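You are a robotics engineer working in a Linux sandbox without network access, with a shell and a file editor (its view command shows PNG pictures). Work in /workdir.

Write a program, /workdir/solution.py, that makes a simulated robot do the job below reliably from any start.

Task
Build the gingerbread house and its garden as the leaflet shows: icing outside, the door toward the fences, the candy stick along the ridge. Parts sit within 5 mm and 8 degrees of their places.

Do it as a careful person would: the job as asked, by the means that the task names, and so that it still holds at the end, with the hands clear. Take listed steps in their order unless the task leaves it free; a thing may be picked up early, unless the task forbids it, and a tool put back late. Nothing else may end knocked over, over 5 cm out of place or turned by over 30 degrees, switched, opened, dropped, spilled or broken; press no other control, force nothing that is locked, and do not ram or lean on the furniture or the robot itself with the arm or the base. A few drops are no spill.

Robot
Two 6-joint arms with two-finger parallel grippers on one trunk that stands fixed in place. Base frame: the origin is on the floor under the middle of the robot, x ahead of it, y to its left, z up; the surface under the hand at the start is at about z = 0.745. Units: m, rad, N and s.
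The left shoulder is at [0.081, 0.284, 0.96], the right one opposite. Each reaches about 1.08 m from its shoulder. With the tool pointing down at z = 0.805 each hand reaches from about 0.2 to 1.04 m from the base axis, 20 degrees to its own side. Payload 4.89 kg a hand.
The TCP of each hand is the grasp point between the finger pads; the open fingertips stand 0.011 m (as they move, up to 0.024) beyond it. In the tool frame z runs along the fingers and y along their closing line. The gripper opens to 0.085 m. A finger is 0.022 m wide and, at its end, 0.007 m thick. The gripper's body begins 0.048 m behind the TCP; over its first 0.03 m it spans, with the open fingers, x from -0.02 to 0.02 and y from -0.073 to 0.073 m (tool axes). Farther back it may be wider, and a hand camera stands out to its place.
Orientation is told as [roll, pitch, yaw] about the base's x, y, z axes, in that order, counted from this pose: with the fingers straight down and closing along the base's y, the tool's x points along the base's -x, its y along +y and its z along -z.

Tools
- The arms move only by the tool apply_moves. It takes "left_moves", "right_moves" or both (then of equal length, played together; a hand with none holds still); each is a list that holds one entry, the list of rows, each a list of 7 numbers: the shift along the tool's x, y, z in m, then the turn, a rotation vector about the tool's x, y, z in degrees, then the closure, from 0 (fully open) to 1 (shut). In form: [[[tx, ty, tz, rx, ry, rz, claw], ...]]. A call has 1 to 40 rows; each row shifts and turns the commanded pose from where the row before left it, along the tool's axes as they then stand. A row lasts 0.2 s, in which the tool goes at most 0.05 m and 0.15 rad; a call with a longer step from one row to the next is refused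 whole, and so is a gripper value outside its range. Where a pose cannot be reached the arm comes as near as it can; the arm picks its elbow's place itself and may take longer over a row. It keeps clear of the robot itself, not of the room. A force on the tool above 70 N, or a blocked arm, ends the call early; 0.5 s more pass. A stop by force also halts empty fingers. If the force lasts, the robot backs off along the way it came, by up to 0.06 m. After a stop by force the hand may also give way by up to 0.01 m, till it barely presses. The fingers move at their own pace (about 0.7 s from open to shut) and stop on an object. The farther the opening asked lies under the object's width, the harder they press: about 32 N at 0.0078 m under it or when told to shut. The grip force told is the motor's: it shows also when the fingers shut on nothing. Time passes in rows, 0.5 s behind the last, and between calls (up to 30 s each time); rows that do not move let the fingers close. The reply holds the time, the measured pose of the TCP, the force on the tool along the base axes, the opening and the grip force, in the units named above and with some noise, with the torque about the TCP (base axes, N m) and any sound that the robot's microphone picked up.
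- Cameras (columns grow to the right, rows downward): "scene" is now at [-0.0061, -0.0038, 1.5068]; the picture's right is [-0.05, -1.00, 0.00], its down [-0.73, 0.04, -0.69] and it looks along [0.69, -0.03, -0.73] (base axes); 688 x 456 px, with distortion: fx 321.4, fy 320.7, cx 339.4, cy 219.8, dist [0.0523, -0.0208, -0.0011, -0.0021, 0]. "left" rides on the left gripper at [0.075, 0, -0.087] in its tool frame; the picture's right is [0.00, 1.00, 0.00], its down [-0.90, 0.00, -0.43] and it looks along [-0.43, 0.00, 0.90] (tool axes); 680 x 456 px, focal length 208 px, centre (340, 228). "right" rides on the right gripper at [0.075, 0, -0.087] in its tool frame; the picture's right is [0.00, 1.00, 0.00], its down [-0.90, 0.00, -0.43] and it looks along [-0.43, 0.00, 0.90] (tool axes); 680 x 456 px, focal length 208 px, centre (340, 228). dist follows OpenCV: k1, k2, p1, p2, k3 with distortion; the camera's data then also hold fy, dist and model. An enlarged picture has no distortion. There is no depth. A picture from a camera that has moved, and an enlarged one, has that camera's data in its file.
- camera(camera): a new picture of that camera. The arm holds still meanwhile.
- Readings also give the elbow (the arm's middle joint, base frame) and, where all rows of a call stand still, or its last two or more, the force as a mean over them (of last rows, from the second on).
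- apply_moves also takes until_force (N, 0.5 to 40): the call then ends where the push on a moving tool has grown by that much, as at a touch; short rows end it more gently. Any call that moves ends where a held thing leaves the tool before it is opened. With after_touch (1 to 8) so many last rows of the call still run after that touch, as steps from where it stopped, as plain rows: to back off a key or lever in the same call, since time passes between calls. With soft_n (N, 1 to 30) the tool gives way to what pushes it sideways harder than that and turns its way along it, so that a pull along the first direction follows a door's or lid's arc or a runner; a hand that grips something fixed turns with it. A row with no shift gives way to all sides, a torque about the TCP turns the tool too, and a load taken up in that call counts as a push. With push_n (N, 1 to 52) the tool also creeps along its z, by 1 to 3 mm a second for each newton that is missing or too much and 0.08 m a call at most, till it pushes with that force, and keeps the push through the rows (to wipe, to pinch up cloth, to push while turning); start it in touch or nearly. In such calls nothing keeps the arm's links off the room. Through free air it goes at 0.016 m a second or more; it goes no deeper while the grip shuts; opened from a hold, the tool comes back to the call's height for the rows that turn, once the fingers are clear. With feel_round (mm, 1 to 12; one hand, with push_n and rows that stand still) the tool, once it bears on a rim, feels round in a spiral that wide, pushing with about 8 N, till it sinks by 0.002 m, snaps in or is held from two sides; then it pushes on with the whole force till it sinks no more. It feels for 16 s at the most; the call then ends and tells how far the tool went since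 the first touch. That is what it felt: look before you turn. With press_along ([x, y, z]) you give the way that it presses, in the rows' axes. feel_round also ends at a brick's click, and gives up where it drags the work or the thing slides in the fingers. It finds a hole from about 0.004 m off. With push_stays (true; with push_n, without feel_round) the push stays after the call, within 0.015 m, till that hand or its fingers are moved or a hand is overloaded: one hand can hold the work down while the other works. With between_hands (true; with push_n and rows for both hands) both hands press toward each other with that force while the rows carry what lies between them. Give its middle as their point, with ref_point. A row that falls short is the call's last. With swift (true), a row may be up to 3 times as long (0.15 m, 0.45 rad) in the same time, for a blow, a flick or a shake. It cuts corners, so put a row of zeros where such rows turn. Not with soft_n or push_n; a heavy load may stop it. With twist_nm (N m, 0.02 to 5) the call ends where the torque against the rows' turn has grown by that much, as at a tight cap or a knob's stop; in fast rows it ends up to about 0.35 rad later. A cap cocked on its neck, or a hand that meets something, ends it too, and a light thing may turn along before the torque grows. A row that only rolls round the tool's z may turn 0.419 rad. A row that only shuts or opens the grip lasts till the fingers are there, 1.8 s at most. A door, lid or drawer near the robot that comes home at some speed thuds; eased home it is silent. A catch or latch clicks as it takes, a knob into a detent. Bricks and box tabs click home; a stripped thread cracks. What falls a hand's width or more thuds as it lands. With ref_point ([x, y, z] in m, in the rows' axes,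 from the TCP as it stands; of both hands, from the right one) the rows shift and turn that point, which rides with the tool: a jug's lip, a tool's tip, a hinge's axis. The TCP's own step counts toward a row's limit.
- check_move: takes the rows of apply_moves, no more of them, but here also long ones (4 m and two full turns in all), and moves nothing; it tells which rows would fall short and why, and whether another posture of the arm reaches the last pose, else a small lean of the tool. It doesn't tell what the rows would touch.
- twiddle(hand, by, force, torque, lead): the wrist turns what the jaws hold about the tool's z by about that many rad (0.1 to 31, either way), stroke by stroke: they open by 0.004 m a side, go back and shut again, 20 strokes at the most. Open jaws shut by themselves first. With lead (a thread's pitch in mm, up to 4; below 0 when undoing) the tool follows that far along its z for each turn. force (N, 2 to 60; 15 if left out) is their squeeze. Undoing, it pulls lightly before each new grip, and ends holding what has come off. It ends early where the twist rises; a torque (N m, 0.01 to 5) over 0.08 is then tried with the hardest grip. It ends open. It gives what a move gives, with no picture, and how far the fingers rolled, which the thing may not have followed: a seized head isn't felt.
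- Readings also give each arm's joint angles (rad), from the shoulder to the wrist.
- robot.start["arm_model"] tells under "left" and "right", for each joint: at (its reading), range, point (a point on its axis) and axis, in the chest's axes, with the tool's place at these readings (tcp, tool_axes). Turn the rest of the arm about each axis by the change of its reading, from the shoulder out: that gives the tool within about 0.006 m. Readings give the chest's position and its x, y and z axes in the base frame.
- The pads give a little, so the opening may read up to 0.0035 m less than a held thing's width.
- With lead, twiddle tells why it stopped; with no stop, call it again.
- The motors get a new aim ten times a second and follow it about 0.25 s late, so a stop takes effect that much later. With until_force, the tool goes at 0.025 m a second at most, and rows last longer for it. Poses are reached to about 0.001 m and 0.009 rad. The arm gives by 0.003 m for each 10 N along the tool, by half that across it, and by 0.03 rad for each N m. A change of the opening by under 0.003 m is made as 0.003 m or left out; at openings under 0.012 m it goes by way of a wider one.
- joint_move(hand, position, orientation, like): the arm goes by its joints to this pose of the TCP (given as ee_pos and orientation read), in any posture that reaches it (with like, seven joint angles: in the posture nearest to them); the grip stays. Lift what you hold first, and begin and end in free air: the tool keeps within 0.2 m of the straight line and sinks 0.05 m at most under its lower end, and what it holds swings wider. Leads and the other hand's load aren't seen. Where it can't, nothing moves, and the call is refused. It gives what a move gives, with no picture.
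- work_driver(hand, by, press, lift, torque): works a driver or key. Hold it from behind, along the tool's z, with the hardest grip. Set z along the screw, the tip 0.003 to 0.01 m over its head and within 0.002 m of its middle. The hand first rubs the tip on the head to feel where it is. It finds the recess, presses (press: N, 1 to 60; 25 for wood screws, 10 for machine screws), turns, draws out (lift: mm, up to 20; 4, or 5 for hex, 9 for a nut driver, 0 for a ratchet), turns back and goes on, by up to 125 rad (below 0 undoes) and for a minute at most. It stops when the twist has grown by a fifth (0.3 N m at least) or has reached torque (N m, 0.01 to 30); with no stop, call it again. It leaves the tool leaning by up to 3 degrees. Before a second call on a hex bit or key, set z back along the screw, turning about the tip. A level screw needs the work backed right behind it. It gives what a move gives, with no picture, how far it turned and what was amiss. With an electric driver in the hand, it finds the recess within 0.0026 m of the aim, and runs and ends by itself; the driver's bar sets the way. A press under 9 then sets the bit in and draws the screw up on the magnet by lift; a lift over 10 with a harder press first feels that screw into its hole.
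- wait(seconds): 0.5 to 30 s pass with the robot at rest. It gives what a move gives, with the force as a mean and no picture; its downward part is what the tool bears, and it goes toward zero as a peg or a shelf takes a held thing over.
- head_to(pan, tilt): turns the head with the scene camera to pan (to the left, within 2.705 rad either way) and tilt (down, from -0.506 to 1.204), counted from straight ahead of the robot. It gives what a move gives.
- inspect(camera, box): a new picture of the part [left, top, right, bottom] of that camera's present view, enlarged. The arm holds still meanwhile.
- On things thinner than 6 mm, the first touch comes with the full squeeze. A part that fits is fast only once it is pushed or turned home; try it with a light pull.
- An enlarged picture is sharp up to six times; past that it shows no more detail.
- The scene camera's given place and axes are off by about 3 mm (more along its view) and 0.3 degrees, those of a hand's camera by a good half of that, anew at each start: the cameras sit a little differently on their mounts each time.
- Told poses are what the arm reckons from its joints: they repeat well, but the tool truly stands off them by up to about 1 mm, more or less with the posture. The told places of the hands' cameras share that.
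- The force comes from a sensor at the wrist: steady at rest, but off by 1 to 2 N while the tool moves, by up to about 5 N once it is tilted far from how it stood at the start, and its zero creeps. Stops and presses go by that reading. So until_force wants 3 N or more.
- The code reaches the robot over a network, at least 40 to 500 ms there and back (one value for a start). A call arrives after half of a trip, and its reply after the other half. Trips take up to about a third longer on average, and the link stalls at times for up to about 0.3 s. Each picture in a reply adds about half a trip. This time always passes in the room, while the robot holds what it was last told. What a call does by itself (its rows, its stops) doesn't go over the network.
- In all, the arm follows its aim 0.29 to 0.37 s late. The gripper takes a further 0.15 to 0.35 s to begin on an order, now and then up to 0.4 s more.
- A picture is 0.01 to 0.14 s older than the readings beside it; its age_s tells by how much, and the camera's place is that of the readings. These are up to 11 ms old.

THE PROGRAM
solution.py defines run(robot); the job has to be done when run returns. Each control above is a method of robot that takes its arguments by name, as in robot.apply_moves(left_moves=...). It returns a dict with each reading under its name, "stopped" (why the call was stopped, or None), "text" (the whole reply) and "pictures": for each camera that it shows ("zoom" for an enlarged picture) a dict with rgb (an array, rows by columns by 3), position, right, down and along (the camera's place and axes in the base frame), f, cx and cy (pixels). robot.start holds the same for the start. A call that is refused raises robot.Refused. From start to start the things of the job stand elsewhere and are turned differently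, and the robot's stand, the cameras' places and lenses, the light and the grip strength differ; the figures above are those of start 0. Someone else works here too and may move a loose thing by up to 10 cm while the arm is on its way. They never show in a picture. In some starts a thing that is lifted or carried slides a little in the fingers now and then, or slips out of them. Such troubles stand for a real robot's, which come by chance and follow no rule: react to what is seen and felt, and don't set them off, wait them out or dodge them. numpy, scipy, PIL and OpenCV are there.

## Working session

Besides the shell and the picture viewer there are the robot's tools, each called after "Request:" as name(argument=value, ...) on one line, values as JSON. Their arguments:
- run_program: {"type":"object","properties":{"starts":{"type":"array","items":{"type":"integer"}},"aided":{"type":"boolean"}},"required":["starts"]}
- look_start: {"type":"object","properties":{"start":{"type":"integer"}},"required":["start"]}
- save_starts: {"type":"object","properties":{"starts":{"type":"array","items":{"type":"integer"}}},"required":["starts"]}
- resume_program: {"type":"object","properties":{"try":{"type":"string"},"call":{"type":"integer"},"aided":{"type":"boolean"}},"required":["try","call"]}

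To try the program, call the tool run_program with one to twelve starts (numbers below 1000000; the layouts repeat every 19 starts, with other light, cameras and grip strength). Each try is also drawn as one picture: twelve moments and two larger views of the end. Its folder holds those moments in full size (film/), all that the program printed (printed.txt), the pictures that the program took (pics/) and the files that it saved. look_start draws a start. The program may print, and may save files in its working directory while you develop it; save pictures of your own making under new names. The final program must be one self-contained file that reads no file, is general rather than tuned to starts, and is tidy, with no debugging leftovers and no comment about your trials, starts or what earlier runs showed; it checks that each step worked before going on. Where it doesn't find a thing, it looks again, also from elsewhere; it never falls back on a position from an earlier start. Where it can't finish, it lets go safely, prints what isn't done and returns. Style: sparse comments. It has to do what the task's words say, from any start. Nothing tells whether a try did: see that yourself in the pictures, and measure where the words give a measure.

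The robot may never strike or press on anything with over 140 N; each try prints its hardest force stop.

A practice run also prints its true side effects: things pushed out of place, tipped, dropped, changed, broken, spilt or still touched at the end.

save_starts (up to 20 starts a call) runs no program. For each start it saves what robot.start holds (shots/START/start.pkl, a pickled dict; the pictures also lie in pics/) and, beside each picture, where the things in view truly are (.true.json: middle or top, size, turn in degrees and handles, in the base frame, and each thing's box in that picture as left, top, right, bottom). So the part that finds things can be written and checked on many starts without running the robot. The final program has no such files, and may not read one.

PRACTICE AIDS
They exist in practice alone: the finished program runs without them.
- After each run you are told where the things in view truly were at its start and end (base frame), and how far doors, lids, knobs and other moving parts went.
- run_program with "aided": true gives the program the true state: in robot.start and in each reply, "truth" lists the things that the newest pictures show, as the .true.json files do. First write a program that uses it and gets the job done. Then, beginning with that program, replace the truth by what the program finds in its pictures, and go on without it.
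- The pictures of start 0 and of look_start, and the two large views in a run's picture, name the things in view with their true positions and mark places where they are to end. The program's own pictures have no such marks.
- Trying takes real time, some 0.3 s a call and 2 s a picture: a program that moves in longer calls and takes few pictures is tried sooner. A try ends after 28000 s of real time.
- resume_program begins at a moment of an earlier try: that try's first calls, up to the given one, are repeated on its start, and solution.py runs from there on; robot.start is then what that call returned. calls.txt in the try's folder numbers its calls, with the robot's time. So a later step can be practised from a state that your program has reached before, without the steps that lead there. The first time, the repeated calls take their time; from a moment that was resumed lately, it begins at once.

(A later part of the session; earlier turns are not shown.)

```bash
cd /workdir; ls -la runs/014_start5 | head -50; cat runs/014_start5/log.txt | head -80; ls -la --time-style=full-iso runs/014_start*/printed.txt
```

```text
total 11980
drwxr-xr-x  4 agent agent    4096 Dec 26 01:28 .
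drwxr-xr-x 29 agent agent    4096 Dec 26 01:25 ..
-rw-r--r--  1 agent agent 7202332 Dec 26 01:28 calls.pkl
-rw-r--r--  1 agent agent    1498 Jan  1  1970 calls.txt
drwxr-xr-x  2 agent agent    4096 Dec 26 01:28 film
-rw-r--r--  1 agent agent 1818775 Jan  1  1970 film.png
-rw-r--r--  1 agent agent   11217 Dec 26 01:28 log.txt
drwxr-xr-x  2 agent agent    4096 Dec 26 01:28 pics
-rw-r--r--  1 agent agent     375 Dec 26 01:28 printed.txt
-rw-r--r--  1 agent agent  283493 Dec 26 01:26 s026_survey.jpg
-rw-r--r--  1 agent agent  100929 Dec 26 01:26 s028_fetch_gable.jpg
-rw-r--r--  1 agent agent  283240 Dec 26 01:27 s033_survey.jpg
-rw-r--r--  1 agent agent  101856 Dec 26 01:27 s035_fetch_gable.jpg
-rw-r--r--  1 agent agent  283405 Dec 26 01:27 s040_survey.jpg
-rw-r--r--  1 agent agent  100692 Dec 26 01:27 s042_fetch_gable.jpg
-rw-r--r--  1 agent agent  283707 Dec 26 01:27 s047_survey.jpg
-rw-r--r--  1 agent agent  101615 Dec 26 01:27 s049_fetch_gable.jpg
-rw-r--r--  1 agent agent  283504 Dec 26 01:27 s054_survey.jpg
-rw-r--r--  1 agent agent  102689 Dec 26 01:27 s056_fetch_gable.jpg
-rw-r--r--  1 agent agent  283523 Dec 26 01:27 s061_survey.jpg
-rw-r--r--  1 agent agent  101782 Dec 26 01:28 s063_fetch_gable.jpg
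-rw-r--r--  1 agent agent  283550 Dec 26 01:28 s068_survey.jpg
-rw-r--r--  1 agent agent  102668 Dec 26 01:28 s070_fetch_gable.jpg
-rw-r--r--  1 agent agent  283384 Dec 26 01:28 s075_survey.jpg
-rw-r--r--  1 agent agent  100986 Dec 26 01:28 s077_fetch_gable.jpg
-rw-r--r--  1 agent agent   78849 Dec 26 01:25 solution.py
    #1 2.0 l [ 419.9  519.6 1079.9] F [-0.1  0.1 -0.1] w 24.3 g 0.2   
    #2 5.3 r [ 420.4 -519.8 1079.9] F [-0.1  0.6 -0.2] w 23.5 g 0.1   
board base [625.77   8.55 741.76   0.     0.   176.61] [1.   0.49 0.31 0.37]
board rack [674.98 355.62 741.52  -0.     0.   -87.19] [0.93 0.51 0.22 0.29 0.15 0.17]
board tray [ 671.32 -265.48  743.34   -0.      0.    -83.39] [0.22 0.21 1.   0.75 0.68 0.63]
leaflet [886.77  62.57 751.    -0.    -0.   -95.11] 0.9479166666666666
slot rack side 0.95 0.66 61
slot rack lollipop 0.07 0.1 30
slot rack lollipop 0.0 0.15 30
slot rack side 0.61 0.66 59
slot rack man 0.93 0.69 72
slot rack gable 0.78 0.78 107
slot rack tree 0.8 0.62 75
slot rack gable 0.81 0.77 102
slot rack tree 0.79 0.66 80
slot tray fence 0.97 0.49 100
slot tray fence 0.99 0.5 79
slot tray candy 1.0 0.75 52
slot base lollipop 0.0 0.36 37
slot base roof 0.11 0.0 142
slot base roof 0.0 0.0 93
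slot base lollipop 0.17 0.43 24
loose roof [ 863.95 -405.19  753.05] [-0.01  0.09  1.  ] 0.26 0.22 192
loose roof [ 718.1  -286.42  762.44] [0.   0.01 1.  ] 0.74 0.77 306
loose roof [ 826.87 -496.57  755.84] [ 0.03 -0.    1.  ] 0.42 0.27 137
loose roof [ 706.02 -182.17  762.48] [0.   0.01 1.  ] 0.79 0.78 284
loose lollipop [517.44 206.28 756.9 ] [ 0.99 -0.08 -0.09] 0.95 0.81 78
loose lollipop [677.59 170.72 755.73] [-0.47  0.88 -0.04] 0.89 0.72 66
icing side -4 2448 0.324 0 0
icing side -4 2448 0.322 0 0
icing gable -4 3432 0.197 70 0
icing gable -4 2906 0.237 0 16
    #9 20.1 l [642.1  67.  931.3] F [-0.2  0.7  0. ] w 24.3 g 0.0   
    #11 25.2 l [ 680.   -16.1 1020.3] F [ 0.1  0.3 -0.4] w 24.3 g 0.0   
    #13 30.4 l [592.  -40.1 929.9] F [0.8 0.5 0. ] w 24.3 g 0.0   
calib [(array([622.93,  11.79, 751.31,   0.2 ,   0.18, 176.62]), 1.0), (array([623.53,  11.43, 751.5 ,   0.1 ,  -0.05, 176.6 ]), 1.0), (array([623.12,  10.91, 751.39,  -0.01,   0.03, 176.62]), 1.0)]
calib [623.14  11.35 751.     0.     0.   176.61] 1.0 [-0.32 -0.95 -8.44  0.21 -0.15  0.11] [ 0.09 -0.91  0.03 -0.09 -0.06 -0.02]
    #15 36.4 l [ 417.8  520.4 1078. ] F [ 0.2  0.  -0.4] w 24.3 g 0.1   
    #16 41.8 r [589.2  58.6 928.5] F [0.3 0.4 0.3] w 23.5 g 0.2   
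    #18 47.0 r [ 677.5   37.7 1020.3] F [ 0.2  0.5 -0.2] w 23.5 g 0.1   
    #20 52.1 r [639.6 -46.7 930.2] F [ 0.2  0.7 -0.2] w 23.5 g 0.3   
calib [(array([621.79,  11.41, 748.39,  -0.09,  -0.03, 176.72]), 1.0), (array([623.42,  12.  , 748.45,  -0.02,   0.16, 176.71]), 1.0), (array([623.82,  10.62, 748.68,   0.38,   0.1 , 176.75]), 1.0)]
calib [623.05  11.32 751.     0.     0.   176.65] 1.0 [ 0.12 -0.59 -8.41  0.22 -0.17  0.08] [-1.63  0.23 -2.68 -0.03  0.14  0.16]
    #22 57.8 r [ 418.1 -518.2 1081.8] F [0.3 0.6 0.5] w 23.5 g 0.0   
  board [ 0.   -0.07 -0.  ] 1.0 536
  board [-0.   -0.36  0.03] 0.75 967
  board [-0.13 -0.49  0.02] 0.84 600
leaflet [893.96  65.45 751.     0.    -0.   -94.8 ] 0.7021276595744681
slot rack side 0.98 0.67 61
slot rack lollipop 0.07 0.1 30
slot rack lollipop 0.0 0.15 30
slot rack side 0.61 0.66 59
slot rack man 0.92 0.69 73
slot rack gable 0.77 0.77 107
slot rack tree 0.77 0.63 75
slot rack gable 0.82 0.77 102
slot rack tree 0.76 0.66 80
slot tray fence 0.97 0.5 100
slot tray fence 0.99 0.5 79
slot tray candy 1.0 0.75 53
slot base lollipop 0.0 0.38 37
slot base roof 0.1 0.0 142
slot base roof 0.0 0.0 93
slot base lollipop 0.26 0.43 23
loose roof [ 866.15 -402.06  755.62] [ 0.01 -0.01  1.  ] 0.28 0.21 167
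loose roof [ 716.15 -283.77  762.43] [0.   0.01 1.  ] 0.75 0.77 306
loose roof [ 825.16 -494.16  756.24] [ 0.02 -0.01  1.  ] 0.44 0.28 137
loose roof [ 703.87 -179.51  762.53] [0.   0.01 1.  ] 0.8 0.78 284
loose lollipop [514.61 208.83 756.86] [ 0.99 -0.08 -0.09] 0.94 0.8 78
loose lollipop [675.   173.57 755.7 ] [-0.47  0.88 -0.04] 0.89 0.71 66
icing side -4 2448 0.317 0 0
icing side -4 2448 0.317 0 0
icing gable -4 3432 0.194 74 0
icing gable -4 2914 0.244 0 16
SURVEY missing {} placed 0
PLAN gable left 0.0 [  0.     0.    92.25   0.   180.     0.  ] 0.024 0.016 to [  0.  -12.5  -2.    0.    0.    0. ] lean [0, 0]
    #27 68.5 l [703.9 410.1 900.6] F [0.  0.3 0.7] w 24.3 g 0.0   
  board [ 0.21  0.88 -0.04] 0.9 629
fetch gable [705.74 409.54 750.99   0.04   0.16 -87.19] 0.9 0.07 164
TROUBLE a gable is not where it was
-rw-r--r-- 1 agent agent 375 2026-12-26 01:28:38.559047688 +0000 runs/014_start0/printed.txt
-rw-r--r-- 1 agent agent 375 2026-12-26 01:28:17.254296293 +0000 runs/014_start1/printed.txt
-rw-r--r-- 1 agent agent 375 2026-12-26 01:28:25.156916902 +0000 runs/014_start5/printed.txt
```

```bash
cd /workdir/dev; wc -l src/*.py devlib.py; cat src/a_math.py src/b_shapes.py
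```

```text
   74 src/a_math.py
  221 src/b_shapes.py
  310 src/c_vision.py
  128 src/d_arm.py
  258 src/e_world.py
  239 src/f_plan.py
  318 src/g_build.py
   37 devlib.py
 1585 total
"""Builds the gingerbread house and its garden in the order of the leaflet."""
from copy import copy
from functools import cached_property, lru_cache

import cv2
import numpy as np
from numpy.linalg import inv
from scipy.ndimage import maximum_filter1d
from scipy.spatial import Delaunay
from scipy.spatial.transform import Rotation

MM = 1e-3
DEG = np.pi / 180
X, Y, Z = np.eye(3)
DOWN = np.diag([-1.0, 1.0, -1.0, 1.0])


# ---------------------------------------------------------------- poses

def frame(R=np.eye(3), p=(0, 0, 0)):
    T = np.eye(4)
    T[:3, :3], T[:3, 3] = R, p
    return T


def shift(x, y=None, z=None):
    return frame(p=x if y is None else (x, y, z))


def turn(axis, angle=1.0):
    return frame(Rotation.from_rotvec(np.asarray(axis, float) * angle).as_matrix())


def carry(T, points):
    return points @ T[:3, :3].T + T[:3, 3]


def to_pose(twist):
    return shift(twist[:3]) @ turn(twist[3:])


def to_twist(T):
    return np.r_[T[:3, 3], Rotation.from_matrix(T[:3, :3]).as_rotvec()]


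def gap(A, B):
    """Distance and angle between two poses."""
    d = to_twist(inv(A) @ B)
    return np.linalg.norm(d[:3]), np.linalg.norm(d[3:])


def unit(v):
    return v / (np.linalg.norm(v, axis=-1, keepdims=True) + 1e-12)


def wrap(angle):
    return (angle + np.pi) % (2 * np.pi) - np.pi


def yaw_of(T):
    return np.arctan2(T[1, 0], T[0, 0])


def swing(a, b):
    """Rotation vector of the shortest turn from direction a to direction b."""
    axis = np.cross(a, b)
    return unit(axis) * np.arctan2(np.linalg.norm(axis), a @ b)


def line(A, B, step, angle_step=0.14):
    """Poses along the straight way from A (left out) to B."""
    d = to_twist(inv(A) @ B)
    n = int(np.ceil(max(np.linalg.norm(d[:3]) / step, np.linalg.norm(d[3:]) / angle_step, 1e-6)))
    return [A @ to_pose(d * k / n) for k in range(1, n + 1)]


# ---------------------------------------------------------------- the kit (sizes in mm)

def at(x, y, z=0, yaw=0):
    return shift(x * MM, y * MM, z * MM) @ turn(Z, yaw * DEG)


def normal_of(face):
    return unit(np.cross(face - face[0], np.roll(face, -1, 0) - face[0]).sum(0))


def prism(outline, y0, y1):
    """Faces of an anticlockwise outline in x and z, drawn out along y."""
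    front, back = (np.array([(x, y, z) for x, z in outline]) * MM for y in (y0, y1))
    rim = [np.array([front[i], front[i - 1], back[i - 1], back[i]]) for i in range(len(front))]
    return [front, back[::-1]] + rim


def block(x0, x1, y0, y1, z0, z1):
    return prism([(x0, z0), (x1, z0), (x1, z1), (x0, z1)], y0, y1)


def box(x0, x1, y0, y1, z0, z1):
    """Pose and half sizes."""
    return at((x0 + x1) / 2, (y0 + y1) / 2, (z0 + z1) / 2), np.array([x1 - x0, y1 - y0, z1 - z0]) * MM / 2


def box_gap(points, boxes):
    """The least distance from the points to the boxes."""
    gaps = [np.linalg.norm(np.maximum(abs(carry(inv(place), points)) - half, 0), axis=1).min(initial=1)
            for place, half in boxes]
    return min(gaps)


def lathe(profile, place=np.eye(4), n=20):
    """Faces of a profile of (radius, z), listed upward, turned about z."""
    a = np.arange(n) * 2 * np.pi / n
    rings = [carry(place, np.c_[r * np.cos(a), r * np.sin(a), np.full(n, z)] * MM) for r, z in profile]
    walls = [np.array([lo[i - 1], lo[i], hi[i], hi[i - 1]])
             for lo, hi in zip(rings, rings[1:]) for i in range(n)]
    return [rings[0][::-1], rings[-1]] + walls


def mirrored(half):
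    return half + [(-x, z) for x, z in half[::-1] if x]


def triangles(face):
    if len(face) == 4:
        return face[[[0, 1, 2], [0, 2, 3]]]
    flat = np.delete(face, np.argmax(abs(normal_of(face))), 1).astype(np.float32) / MM
    keep = [t for t in Delaunay(flat).simplices
            if cv2.pointPolygonTest(flat, tuple(map(float, flat[t].mean(0))), False) > 0]
    return face[np.array(keep)]


def outline_marks(x0, x1, y0, y1, z, inward, colour):
    """Edges of a level rectangle whose inside (inward = 1) or outside (-1) has the colour."""
    c = np.array([(x0, y0, z), (x1, y0, z), (x1, y1, z), (x0, y1, z)]) * MM
    return [(c[i - 1], c[i], Z, Z, inward * np.cross(Z, unit(c[i] - c[i - 1])), TONES[colour], (1, 0, 0))
            for i in range(4)]


class Shape:
    """Triangles that hide, edges that are fitted to pictures, and points on the surface."""

    def __init__(self, pieces, marks=(), fillet=0.0):
        edges, tris = list(marks), []
        for faces, colour in pieces:
            seen = {}
            for face in faces:
                n = normal_of(face)
                tris += [(t, n, colour or "") for t in triangles(face)]
                for a, b in zip(face, np.roll(face, -1, 0)):
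                    key = frozenset((tuple(a.round(6)), tuple(b.round(6))))
                    if key in seen and colour:
                        m = seen[key]
                        radius = fillet if np.cross(n, m) @ unit(b - a) > 0.3 else 0.0
                        edges.append((a, b, n, m, -(n + m), TONES[colour], (0, n @ m < 0.75, radius)))
                    seen[key] = n
        self.tris, self.facing, self.colours = (np.array(column) for column in zip(*tris))
        self.edges = np.array(edges, float).reshape(-1, 7, 3)
        self.corners = np.unique(self.tris.reshape(-1, 3).round(6), axis=0)
        self.middle = (self.corners.min(0) + self.corners.max(0)) / 2
        self.half = self.corners.max(0) - self.middle
        self.radius = np.linalg.norm(self.corners - self.middle, axis=1).max()

    @cached_property
    def surface(self):
        """Points about 2.5 mm apart, and the triangle of each."""
        found = []
        for a, b, c in self.tris:
            n = int(max(np.linalg.norm([a - b, b - c, c - a], axis=1)) / (2 * MM)) + 1
            u, v = np.array(np.triu_indices(n + 1))[:, :, None] / n
            found.append(a + u * (b - a) + (1 - v) * (c - a))
        owner = np.repeat(np.arange(len(found)), [len(points) for points in found])
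        found = np.vstack(found)
        keep = np.unique((found / (2.5 * MM)).round() @ (1, 1e3, 1e6), return_index=True)[1]
        return found[keep], owner[keep]


def boxy(boxes, marks=(), colour=None):
    shape = Shape([([carry(place, face) for face in block(*np.outer(half / MM, (-1, 1)).ravel())], colour)
                   for place, half in boxes], marks)
    shape.boxes = boxes
    return shape


# Directions in (r, g, b) in which each colour stands out from what is around it.
TONES = {"brown": (0.35, 0, -1), "white": (0, 0, 1), "tan": (1, 0, 0), "red": (0.6, -1, 0), "green": (-1, 1, -0.3)}

TABLE, FLOOR = 0.745, 0.751
THICK, BOARD_TOP = 7 * MM, 10 * MM
HEAD_AT, HEAD_RADIUS = 46 * MM, 10.5 * MM
HEAD = [(4.2, -11.5), (7.6, -10), (9.6, -7.8), (10.5, -5)]
HEAD = [(r, 46 + z) for r, z in [(1, -12)] + HEAD + [(r, -z) for r, z in HEAD[::-1]] + [(1, 12)]]
GUMDROP = [(8, 7), (7.7, 14), (7.1, 18.5), (6, 20.4), (4.5, 21)]
MAN_HEAD = [(10.5 * np.cos(a), 56.5 + 10.5 * np.sin(a)) for a in np.arange(-54, 90, 18) * DEG]
OUTLINES = {
    "gable": [(45, 0), (45, 45.4), (51.7, 38.7), (64.5, 51.5), (59.5, 56.5), (53, 50), (0, 103)],
    "side": [(39, 0), (39, 55)],
    "tree": [(10, 0), (10, 17.5), (25.5, 17.5), (14, 37.5), (20.5, 37.5), (10, 55.5), (14.3, 55.5), (0, 77.7)],
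    "man": [(14, 0), (14, 18), (9, 34), (21, 36), (23, 41), (21, 45), (5.5, 46)] + MAN_HEAD + [(0, 67)],
    "fence": [(30, 0), (30, 30), (22.5, 37), (15, 30), (7.5, 37), (0, 30)],
}
SHAPES = {kind: Shape([(prism(mirrored(half), -3.35, 3.35), "brown")], fillet=0.5 * MM)
          for kind, half in OUTLINES.items()}
SHAPES["roof"] = Shape([(block(-36.5, 36.5, -65, 65, 0, 7), "brown")]
                       + [(lathe(GUMDROP, shift(0, y * MM, 0), 14), colour)
                          for y, colour in ((-42, "red"), (0, "green"), (42, "red"))], fillet=0.7 * MM)
SHAPES["candy"] = Shape([(lathe([(6, -55), (6, 55)], turn(X, np.pi / 2)), "white")])
SHAPES["lollipop"] = Shape([(lathe([(2.5, 0), (2.5, 35)]), "white"), (lathe(HEAD), "red")])


def roof_place(side):
    return at(0, 36.5, 101, 90 - 90 * side) @ turn(Y, 45 * DEG) @ at(38, 0)


# The leaflet's steps: kind, marking, place on the base. Icing is on a part's -y face, and
# the base's -y side is the one with the fences. All boards have z = 0 at FLOOR.
STEPS = [
    [("gable", "door", at(0, -12.5, -2)), ("gable", "window", at(0, 82.5, -2, 180))],
    [("side", "windows", at(41.5, 35, -2, 90)), ("side", "windows", at(-41.5, 35, -2, -90))],
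    [("roof", None, roof_place(1)), ("roof", None, roof_place(-1))],
    [("candy", None, at(0, 35, 107.5))],
    [("tree", None, at(96, 35, -2)), ("tree", None, at(-96, 35, -2))],
    [("man", None, at(42, -50, -2)), ("lollipop", None, at(105, -50, -2)), ("lollipop", None, at(-105, -50, -2))],
    [("fence", None, at(62, -87, -2)), ("fence", None, at(-62, -87, -2))],
]
SLOTS = {
    "base": [(kind, place) for step in STEPS for kind, _, place in step],
    "rack": [("gable", at(-50, 100)), ("gable", at(-50, 35)), ("side", at(-50, -30)), ("side", at(-50, -95)),
             ("tree", at(85, 100)), ("tree", at(85, 35)), ("man", at(85, -30)),
             ("lollipop", at(40, -95)), ("lollipop", at(100, -95))],
    "tray": [("fence", at(-60, -90)), ("fence", at(45, -90)), ("candy", at(103, 45, 14))],
}
RAILS = {"rack": [(-109.5, 118, y - 12, y + 12) for y in (-95, -30, 35, 100)], "tray": [(-110, 95, -102, -78)]}


def slot_marks(slots, colour, play):
    marks = []
    for kind, place in slots:
        if kind in OUTLINES or kind == "lollipop":
            half = np.add((OUTLINES[kind][0][0], 3.5), play) if kind in OUTLINES else (2.85, 2.85)
            w, d = abs(place[:2, :2] @ half)
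            x, y = place[:2, 3] / MM
            marks += outline_marks(x - w, x + w, y - d, y + d, 10, -1, colour)
    return marks


def tray_shape(name, extras):
    rails, slots = RAILS[name], SLOTS[name]
    rims = [(-130, 130, -135, -131), (-130, 130, 131, 135), (-130, -126, -131, 131), (126, 130, -131, 131)]
    boxes = [(-130, 130, -135, 135, -6, 0)] + [(*r, 0, 3) for r in rims] + [(*r, 0, 10) for r in rails] + extras
    marks = outline_marks(-126.1, 126.1, -131.5, 131.5, 3, -1, "tan") + slot_marks(slots, "tan", (1.1, 0.7))
    for rail in rails:
        marks += outline_marks(*rail, 10, 1, "tan")
    return boxy([box(*sides) for sides in boxes], marks)


SHAPES["base"] = boxy([box(-126.4, 126.4, -101.3, 101.3, 0, 10), box(-130, 130, -105, 105, -6, 0)],
                      outline_marks(-126.3, 126.3, -101.3, 101.3, 10, 1, "white")
                      + slot_marks(SLOTS["base"], "white", (0.6, 0.35)))
SHAPES["rack"] = tray_shape("rack", [])
SHAPES["tray"] = tray_shape("tray", [(x, x + 6, y - 5, y + 5, 0, 14) for x in (90.5, 109.5) for y in (4, 86)])
SHAPES["leaflet"] = boxy([(at(0, 0, -6) @ turn(X, 60 * DEG) @ at(0, 148.5), np.array([210, 148.5, 1]) * MM)], (), "white")


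# ---------------------------------------------------------------- the gripper (tool axes)

def fingertip(width):
    """How far the fingertips stand beyond the TCP at an opening."""
    return np.sqrt(0.057 ** 2 - (width / 2 - 0.0058) ** 2) - 0.0327


def gripper_boxes(width):
    """Poses and half sizes of the boxes that make up the gripper, its camera last."""
    h, tip = width / 2 / MM, fingertip(width) / MM
    bars = [((h + 3.75, tip), (h + 3.75, tip - 38), 7.5, 11),
            ((h + 10, tip - 6.5), (h + 10, tip - 46), 6, 7.5),
            ((h + 5, tip - 48), (h + 29.5, tip - 49), 13, 13.5),
            ((h + 9, tip - 37), (13, -83), 13, 19.5),
            ((h + 24, tip - 48), (58 + 0.15 * h, -66 - 0.55 * h), 13, 13.5),
            ((25, -92), (62, -68 - 0.5 * h), 20, 12),
            ((15, -49), (15, -105), 50, 19),
            ((18, -102), (18, -200), 40, 38)]
    boxes = []
    for a, b, thickness, half_x in bars:
        a, b = np.array([0, *a]) * MM, np.array([0, *b]) * MM
        along = unit(b - a)
        place = frame(np.c_[X, np.cross(along, X), along], (a + b) / 2)
        half = np.array([half_x * MM, thickness / 2 * MM, np.linalg.norm(b - a) / 2])
        boxes += [(place, half), (turn(Z, np.pi) @ place, half)]
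    return boxes + [(shift(0.055, 0, -0.116), np.array([0.025, 0.008, 0.011])),
                    (shift(0.081, 0, -0.0996) @ turn(Y, -25.5 * DEG), np.array([0.016, 0.016, 0.0135]))]


@lru_cache
def gripper_shape(width, with_camera=True):
    return boxy(gripper_boxes(width)[:None if with_camera else -2])
```

```bash
cd /workdir/dev; cat src/c_vision.py src/d_arm.py
```

```text
# ---------------------------------------------------------------- fitting shapes to pictures

def slack(mm, deg):
    """Expected error of a pose: along and about its three axes."""
    return np.r_[np.broadcast_to(mm, 3) * MM, np.broadcast_to(deg, 3) * DEG]


class View:
    """One picture, with the parts of the robot that stood in its way."""

    def __init__(self, picture, camera):
        axes = np.array([picture["right"], picture["down"], picture["along"]]).T
        self.told = frame(Rotation.from_matrix(axes).as_matrix(), picture["position"])
        self.camera, self.pose, self.error = camera, self.told @ camera.pose, slack(0.25, 0.04)
        self.f, self.centre = picture["f"], np.array([picture["cx"], picture["cy"]]) - 0.5
        self.rgb = cv2.GaussianBlur(np.asarray(picture["rgb"], np.float32) / camera.cast, (0, 0), 0.8)
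        self.size = np.array(self.rgb.shape[1::-1])
        self.hands, self.balls = [], np.zeros((0, 4))

    def project(self, points):
        q = carry(inv(self.pose), points)
        return self.centre + self.f * q[..., :2] / np.maximum(q[..., 2:], 1e-3)

    def rays(self, uv):
        uv = np.asarray(uv, float)
        return unit(np.append((uv - self.centre) / self.f, np.ones_like(uv[..., :1]), -1)) @ self.pose[:3, :3].T

    def at_height(self, uv, z):
        d, eye = self.rays(uv), self.pose[:3, 3]
        return eye + d * (z - eye[2]) / np.minimum(d[..., 2:], -1e-3)

    def shows(self, uv, margin=2):
        return ((uv > margin) & (uv < self.size - 1 - margin)).all(-1)

    def colours(self, uv):
        grid = np.asarray(uv, np.float32).reshape(len(uv), -1, 2)
        found = cv2.remap(self.rgb, grid, None, cv2.INTER_LINEAR, borderMode=cv2.BORDER_REPLICATE)
        return found.reshape(*uv.shape[:-1], 3)

    def sees(self, points, blockers):
        eye = self.pose[:3, 3]
        seen = self.shows(self.project(points), 3) & ((points - eye) @ self.pose[:3, 2] > 0.02)
        off_line = np.cross(unit(points - eye)[:, None], self.balls[:, :3] - eye)
        seen &= (np.linalg.norm(off_line, axis=2) > self.balls[:, 3]).all(1)
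        seen[seen] = ~hidden(eye, points[seen], [*blockers, *self.hands])
        return seen


def has_colour(rgb, colour):
    r, g, b = np.moveaxis(np.log(rgb + 4), -1, 0)
    rg, gb = r - g, g - b
    if colour == "red":
        return (rg > 0.62) & (gb < 0.28)
    if colour == "green":
        return (rg < -0.22) & (gb > 0.18)
    if colour == "brown":
        return (rg > 0.33) & (rg < 0.9) & (gb > 0.3) & (rg + gb > 0.76)
    if colour == "blue":
        return (rg + gb < 0) & (rg > -0.3)
    return (abs(rg) < 0.17) & (abs(gb) < 0.19) & (g > np.log(70))


class Body:
    """A shape at a pose, with the error that the pose may have about a pivot in its own frame."""

    def __init__(self, shape, pose, error=slack(0, 0), pivot=None):
        self.shape, self.pose, self.error = shape, pose, error
        self.pivot = np.eye(4) if pivot is None else pivot
        self.score, self.count, self.spread = 0.0, 0, error

    @property
    def middle(self):
        return carry(self.pose, self.shape.middle)

    @property
    def corners(self):
        return carry(self.pose, self.shape.corners)


def hidden(eye, points, bodies):
    out = np.zeros(len(points), bool)
    rays = points - eye
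    ranges = np.linalg.norm(rays, axis=1)
    for body in bodies:
        middle = body.middle - eye
        near = np.flatnonzero(~out & (np.linalg.norm(np.cross(rays, middle), axis=1) < body.shape.radius * ranges))
        if len(near):
            tris = carry(body.pose, body.shape.tris) - eye
            tris = tris[np.einsum("ij,ij->i", body.shape.facing @ body.pose[:3, :3].T, tris[:, 0]) < -1e-5]
            tris = tris[abs(np.linalg.det(tris)) > 1e-14]
            w = np.einsum("nk,tkj->jnt", rays[near], np.linalg.inv(tris), optimize=True)
            out[near] = ((w.min(0) >= 0) & (w.sum(0) > 1 + 0.8 * MM / ranges[near, None])).any(1)
    return out


def edge_samples(view, body, blockers, spacing):
    """Points on the body's edges that the view shows, their normals in the picture, and tones."""
    eye = carry(inv(body.pose), view.pose[:3, 3])
    a, b, n1, n2, inward, tone, flags = body.shape.edges.transpose(1, 0, 2)
    sight = unit(eye - (a + b) / 2)
    f1, f2 = (n1 * sight).sum(1), (n2 * sight).sum(1)
    outline = f1 * f2 < 0
    crease = (np.minimum(f1, f2) > 0.12) & (flags[:, :2].any(1))
    ends = np.stack([carry(body.pose, a), carry(body.pose, b)])
    length = np.linalg.norm(np.diff(view.project(ends), axis=0)[0], axis=1)
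    ahead = (carry(inv(view.pose), ends)[..., 2] > 0.02).all(0)
    count = np.where((outline | crease) & ahead & (length > 2.5), np.clip(length / spacing, 1, 80).round(), 0)
    e = np.repeat(np.arange(len(a)), count.astype(int))
    t = (np.arange(len(e)) - np.searchsorted(e, e) + 0.5) / count[e]
    local = a[e] + t[:, None] * (b - a)[e]
    keep = view.sees(carry(body.pose, local), blockers)
    e, local = e[keep], local[keep]

    # A rounded edge shows where the line of sight grazes it, or at the middle of its rounding.
    out = unit(n1 + n2)[e]
    graze = unit(np.cross((b - a)[e], eye - local))
    graze *= np.sign((graze * out).sum(1))[:, None]
    depth = 1 / np.maximum((out * n1[e]).sum(1), 0.7)
    local = local + flags[e, 2:] * (np.where(outline[e, None], graze, out) - out * depth[:, None])

    uv = view.project(carry(body.pose, local))
    along = unit(view.project(carry(body.pose, local + 1e-4 * unit(b - a)[e])) - uv)
    normal = np.c_[-along[:, 1], along[:, 0]]
    side = view.project(carry(body.pose, local + 1e-4 * unit(inward[e]))) - uv
    normal *= np.where((normal * side).sum(1) < 0, -1, 1)[:, None]
    return carry(body.pose, local), uv, normal, tone[e] * (outline[e] | (flags[e, 0] > 0))[:, None]


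def edge_strength(view, uv, normal, tone, reach):
    """How strongly the picture changes across each sample's edge, from -reach to reach pixels."""
    steps = np.arange(-reach - 1, reach + 2)[None, :, None]
    along = np.c_[normal[:, 1], -normal[:, 0]][:, None]
    lanes = [view.colours(uv[:, None] + steps * normal[:, None] + k * along) for k in (-1.5, 0, 1.5)]
    profile = sum(lanes) / 3
    change = (profile[:, 2:] - profile[:, :-2]) / 2
    strength = np.linalg.norm(change, axis=2)
    strength -= 0.7 * np.linalg.norm(lanes[2] - lanes[0], axis=2)[:, 1:-1] / 3
    agree = (unit(change) * unit(tone)[:, None]).sum(2)
    strength *= np.where(tone.any(1)[:, None], np.clip(0.4 + 3 * agree, 0, 1), 1)
    return np.maximum(strength, 0)


def edge_peaks(strength):
    """Offsets and weights (0 to 1) of the local maxima; the weight is 0 where there is none."""
    lo, mid, hi = strength[:, :-2], strength[:, 1:-1], strength[:, 2:]
    curve = np.minimum(lo - 2 * mid + hi, -1e-6)
    offset = np.arange(mid.shape[1]) - mid.shape[1] // 2 + np.clip((lo - hi) / (2 * curve), -0.5, 0.5)
    return offset, ((mid >= lo) & (mid > hi)) * np.clip((mid - 1.5) / (mid + 6), 0, 1)


def pixel_rates(view, points, normal, pivot):
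    """Pixels along the normals per unit twist of the points about the pivot."""
    q = carry(inv(view.pose), points)
    g = np.c_[normal, -(normal * q[:, :2]).sum(1) / q[:, 2]] * (view.f / q[:, 2:])
    g = g @ view.pose[:3, :3].T @ pivot[:3, :3]
    return np.c_[g, np.cross(carry(inv(pivot), points), g)]


def moved(pose, pivot, twist):
    return pivot @ to_pose(twist) @ inv(pivot) @ pose


def search(views, body, blockers):
    """The twist within the body's error at which its edges meet the pictures' edges best."""
    tables = []
    for view in views:
        points, uv, normal, tone = edge_samples(view, body, [body, *blockers], 7)
        if len(uv) > 5:
            pick = np.linspace(0, len(uv) - 1, min(len(uv), 350)).astype(int)
            rates = pixel_rates(view, points[pick], normal[pick], body.pose @ body.pivot) * body.error
            span = np.percentile(np.linalg.norm(rates, axis=1), 80)
            reach = int(np.clip(2.5 * span, 4, 90))
            weights = edge_peaks(edge_strength(view, uv[pick], normal[pick], tone[pick], reach + 1))[1]
            tables.append((rates, np.pad(weights, ((0, 0), (1, 1))), span))
    if not tables:
        return np.zeros(6)
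    rng = np.random.default_rng(0)
    tries = rng.normal(size=(4000, 6))
    for scale in (0.3, 0.2, 0.12, 0.07, 0.04):
        score, total = 0, 0
        for rates, weights, span in tables:
            width = max(1, int(round(span * scale)))
            table = sum(maximum_filter1d(weights, 2 * w + 1, axis=1) for w in (width, width // 2))
            table[:, [0, -1]] = table.mean()
            index = np.clip((tries @ rates.T).round().astype(int) + table.shape[1] // 2, 0, table.shape[1] - 1)
            score = score + table[np.arange(len(table)), index].sum(1)
            total += len(table)
        best = tries[np.argsort(0.004 * (tries ** 2).sum(1) - score / total)[:60]]
        tries = np.vstack([best, np.repeat(best, 25, 0) + scale * rng.normal(size=(1500, 6))])
    return best[0] * body.error


def refine(views, bodies, blockers=(), cameras=(), first=(), widths=(2.5, 1.6, 1.0, 0.8)):
    """Moves the bodies, the views and the cameras' mounts, each within its error, till the edges agree."""
    things = [*bodies, *cameras, *views]
    span = {thing: slice(6 * k, 6 * k + 6) for k, thing in enumerate(things)}
    starts = {thing: thing.pose for thing in things}
    pivots = {**starts, **{body: body.pose @ body.pivot for body in bodies}}
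    error = np.concatenate([thing.error for thing in things]) + 1e-9
    x = np.r_[first, np.zeros(len(error) - len(first))]
    info = np.diag(error ** -2)

    def place():
        for thing in things:
            thing.pose = moved(starts[thing], pivots[thing], x[span[thing]])
        for view in views:
            if view.camera in cameras:
                view.pose = view.pose @ to_pose(x[span[view.camera]])

    for width in widths:
        place()
        rows = []
        for view in views:
            for k, body in enumerate(bodies):
                points, uv, normal, tone = edge_samples(view, body, [*bodies, *blockers], 5)
                if len(uv):
                    rates = np.zeros((len(uv), len(x)))
                    rates[:, span[body]] = pixel_rates(view, points, normal, pivots[body])
                    rates[:, span[view]] = -pixel_rates(view, points, normal, pivots[view])
                    if view.camera in cameras:
                        rates[:, span[view.camera]] = rates[:, span[view]]
                    grain = np.hypot(0.8, 0.2 * MM * view.f / np.linalg.norm(points - view.pose[:3, 3], axis=1))
                    peaks = edge_peaks(edge_strength(view, uv, normal, tone, int(5 * width) + 2))
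                    rows.append((rates, *peaks, grain, np.full(len(uv), k)))
        if not rows:
            break
        rates, offset, weight, grain, owner = (np.concatenate(column) for column in zip(*rows))
        step = np.zeros(len(x))
        for _ in range(8):
            miss = (offset - (rates @ step)[:, None]) / grain[:, None]
            match = weight * np.exp(-0.5 * (miss / width) ** 2)
            pick = np.arange(len(match)), match.argmax(1)
            w = match[pick] / (2 * grain) ** 2
            info = rates.T @ (rates * w[:, None]) + np.diag(error ** -2)
            pull = rates.T @ (w * offset[pick]) - x / error ** 2
            step = error * np.linalg.solve(info * np.outer(error, error), pull * error)
        x += step
        agree = (weight > 0.12) & (abs(miss) < 1.3)
        for k, body in enumerate(bodies):
            body.count = int((owner == k).sum())
            body.score = agree[owner == k].any(1).sum() / max(body.count, 8)
    place()
    spread = error * np.sqrt(np.diag(np.linalg.inv(info * np.outer(error, error))))
    for body in bodies:
        body.spread = spread[span[body]]


def locate(views, body, blockers=()):
    """Fits one body, leaving the views where they are."""
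    kept = [(view, view.pose) for view in views]
    refine(views, [body], blockers, first=search(views, body, blockers))
    for view, pose in kept:
        view.pose = pose
    return body


def colour_match(views, body, blockers=()):
    """The share of the body's visible surface that has its colour, averaged over its colours."""
    local, owner = body.shape.surface
    pick = np.random.default_rng(0).permutation(len(local))[:900]
    points, owner = carry(body.pose, local[pick]), owner[pick]
    facing, colours = body.shape.facing[owner] @ body.pose[:3, :3].T, body.shape.colours[owner]
    hits = {}
    for view in views:
        seen = (facing * unit(view.pose[:3, 3] - points)).sum(1) > 0.25
        seen[seen] = view.sees(points[seen], [body, *blockers])
        for colour in set(colours[seen]):
            rgb = view.colours(view.project(points[seen & (colours == colour)]))
            hits.setdefault(colour, []).extend(has_colour(rgb, colour))
    shares = [np.mean(found) for found in hits.values() if len(found) > 3]
    return np.mean(shares) if shares else 0.0


class Camera:
    """Its pose is the correction from where the camera is told to be to where it is."""

    def __init__(self, robot, name, picture, arms):
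        self.robot, self.name, self.arms = robot, name, arms
        self.arm = next((arm for arm in arms if arm.name == name), None)
        self.pose, self.cast = np.eye(4), np.ones(3, np.float32)
        self.error = slack((2, 2, 2.5), 0.2) if self.arm else slack((3, 3, 5), 0.3)
        self.whole = View(picture, self)
        self.mount = inv(self.arm.pose) @ self.whole.told if self.arm else None

    def balance(self, views, base):
        """Scales the colours so that the base's top is the same white for every camera."""
        top = carry(base.pose, np.mgrid[-0.11:0.11:0.01, -0.09:0.09:0.01, 0.01:0.011].reshape(3, -1).T)
        rgb = np.vstack([view.colours(view.project(top))[view.sees(top, [])] for view in views])
        cast = np.percentile(rgb, 65, axis=0).astype(np.float32) / 215
        self.cast = self.cast * cast
        for view in views:
            view.rgb /= cast

    def look(self, points):
        """An enlarged picture that takes in the points."""
        if self.arm:
            self.whole.pose = self.arm.pose @ self.mount
        size = self.whole.size
        uv = np.clip(self.whole.project(points), 0, size)
        half = np.clip(max(np.ptp(uv, axis=0) / size) * 0.53, 1 / 12, 0.5) * size
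        centre = np.clip((uv.min(0) + uv.max(0)) / 2, half, size - half)
        box = [int(round(side)) for side in (*(centre - half), *(centre + half))]
        picture = self.robot.inspect(camera=self.name, box=box)["pictures"]["zoom"]
        view = View(picture, self)
        view.hands = [Body(gripper_shape(round(arm.width / 0.004) * 0.004, arm is not self.arm), arm.pose)
                      for arm in self.arms]
        view.balls = np.vstack([view.balls] + [arm.balls(arm.pose) for arm in self.arms if not self.arm])
        return view


# ---------------------------------------------------------------- an arm

UPPER_ARM, FOREARM, WRIST_ASIDE, WRIST_LINK, HAND = 0.425, 0.392, 0.134, 0.1, 0.242
STRETCH, SPIN, OPEN = 0.811, 2.98, 0.085


class Trouble(Exception):
    """A step did not go as planned."""


class Arm:
    """A posture is the wrist's place, then its pitch, its sideways bend and its spin."""

    def __init__(self, robot, name):
        self.robot, self.name = robot, name
        self.side = 1 if name == "left" else -1
        self.shoulder = np.array([0.06, 0.42 * self.side, 0.96])
        self.home = shift(0.42, 0.52 * self.side, 1.08) @ DOWN
        self.read(robot.start)
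        self.opening, self.load, self.grasp, self.hold = OPEN, None, None, None

    def read(self, reply):
        angles, position = reply[self.name + "_orientation"], reply[self.name + "_ee_pos"]
        self.pose = frame(Rotation.from_euler("xyz", angles).as_matrix(), position) @ DOWN
        self.width = reply[self.name + "_grip_width"]
        self.force = np.array(reply[self.name + "_ft_force"])

    def axes(self, wrist):
        x, y, _ = wrist - self.shoulder
        pan = np.arctan2(y, x) + self.side * np.arcsin(min(WRIST_ASIDE / np.hypot(x, y), 1))
        return np.array([np.cos(pan), np.sin(pan), 0]), np.array([-np.sin(pan), np.cos(pan), 0])

    def posture(self, T):
        x, z = T[:3, 0], T[:3, 2]
        wrist = T[:3, 3] - HAND * z
        out, across = self.axes(wrist)
        link = unit(np.cross(z, across))
        return np.r_[wrist, np.arctan2(-link[2], link @ out), np.arccos(np.clip(z @ across, -1, 1)),
                     np.arctan2(x @ np.cross(link, z), -x @ link)]

    def pose_of(self, q):
        out, across = self.axes(q[:3])
        link = np.cos(q[3]) * out - np.sin(q[3]) * Z
        z = np.cos(q[4]) * across + np.sin(q[4]) * np.cross(across, link)
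        x = np.sin(q[5]) * np.cross(link, z) - np.cos(q[5]) * link
        return frame(np.c_[x, np.cross(z, x), z], q[:3] + HAND * z)

    def span(self, q):
        """From the shoulder to the forearm's end: outward and upward."""
        v = q[:3] - self.shoulder
        return np.array([v @ self.axes(q[:3])[0] - WRIST_LINK * np.cos(q[3]), v[2] + WRIST_LINK * np.sin(q[3])])

    def spare(self, T):
        """Reach to spare at a pose; negative where the arm cannot take it."""
        q = self.posture(T)
        span = self.span(q)
        if abs(q[5]) > SPIN or not 0.3 < q[4] < 2.8 or not -2.0 < q[3] < 1.1 or span[0] < 0.2:
            return -1.0
        return STRETCH - np.linalg.norm(span)

    def drawn_in(self, q, spare=0.002):
        """The posture, moved toward the shoulder as far as the reach asks."""
        q = q.copy()
        for _ in range(3):
            out, up = self.span(q)
            excess = out - np.sqrt(max((STRETCH - spare) ** 2 - up ** 2, 0.1))
            q[:3] -= max(excess, 0) * unit((q[:3] - self.shoulder) * (1, 1, 0))
        return q

    def balls(self, T):
        """Centres and radii of balls that fill the arm from its elbow to its hand."""
        q = self.posture(T)
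        out, across = self.axes(q[:3])
        inward, span = -self.side * across, self.span(q)
        reach = min(np.linalg.norm(span), STRETCH)
        lean = np.arctan2(*span) - np.arccos((UPPER_ARM ** 2 + reach ** 2 - FOREARM ** 2) / (2 * UPPER_ARM * reach))
        elbow = self.shoulder + UPPER_ARM * (np.sin(lean) * out + np.cos(lean) * Z)
        end = self.shoulder + span[0] * out + span[1] * Z
        knee = end + WRIST_ASIDE * inward
        link, z = unit(q[:3] - knee), T[:3, 2]
        links = [(elbow, end, 14), (end - 0.03 * inward, knee, 6), (knee - 0.03 * link, q[:3], 5),
                 (q[:3] - 0.03 * z, q[:3] + 0.08 * z, 5)]
        centres = np.vstack([np.linspace(a, b, count) for a, b, count in links])
        return np.c_[centres, np.full(len(centres), 0.05)]

    def follow(self, poses, **options):
        """Plays the poses as rows; tells whether a stop ended them early."""
        claw = float(np.clip(1 - self.opening / OPEN, 0, 1))
        for k in range(0, len(poses), 40):
            way = [self.pose] + poses[k:k + 40]
            steps = [to_twist(inv(a) @ b) for a, b in zip(way, way[1:])]
            rows = [[*map(float, d[:3]), *map(float, d[3:] / DEG), claw] for d in steps]
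            reply = self.robot.apply_moves(**{self.name + "_moves": [rows]}, **options)
            self.read(reply)
            log(self, reply, options)  # DEV
            if reply["stopped"]:
                return True
            distance, angle = gap(way[-1], self.pose)
            if any("out of reach" in key for key in reply) or distance > 0.012 or angle > 0.05:
                raise Trouble("the arm fell short")
        return False

    def go(self, T, step=0.04, **options):
        return self.follow(line(self.pose, T, step), **options)

    def settle(self, T, within=0.4 * MM):
        """Goes to a near pose, and nudges the tool till it is there."""
        self.go(T, 0.006)
        for _ in range(4):
            miss = to_twist(inv(self.pose) @ T)
            if np.linalg.norm(miss[:3]) > within or np.linalg.norm(miss[3:]) > 0.006:
                self.go(self.pose @ to_pose(0.6 * miss), 0.006)

    def grip(self, opening):
        self.opening = opening
        self.follow([self.pose])

    def sweep(self, postures):
        """Poses along straight lines between postures, short enough for rows."""
        poses = []
        for a, b in zip(postures, postures[1:]):
            fine = [self.pose_of(a + (b - a) * t) for t in np.linspace(0, 1, 7)]
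            worst = np.max([gap(A, B) for A, B in zip(fine, fine[1:])], axis=0) * 6
            n = int(np.ceil(max(worst / (0.042, 0.13)) - 0.02))
            poses += [self.pose_of(a + (b - a) * k / n) for k in range(1, n + 1)]
        return poses
```

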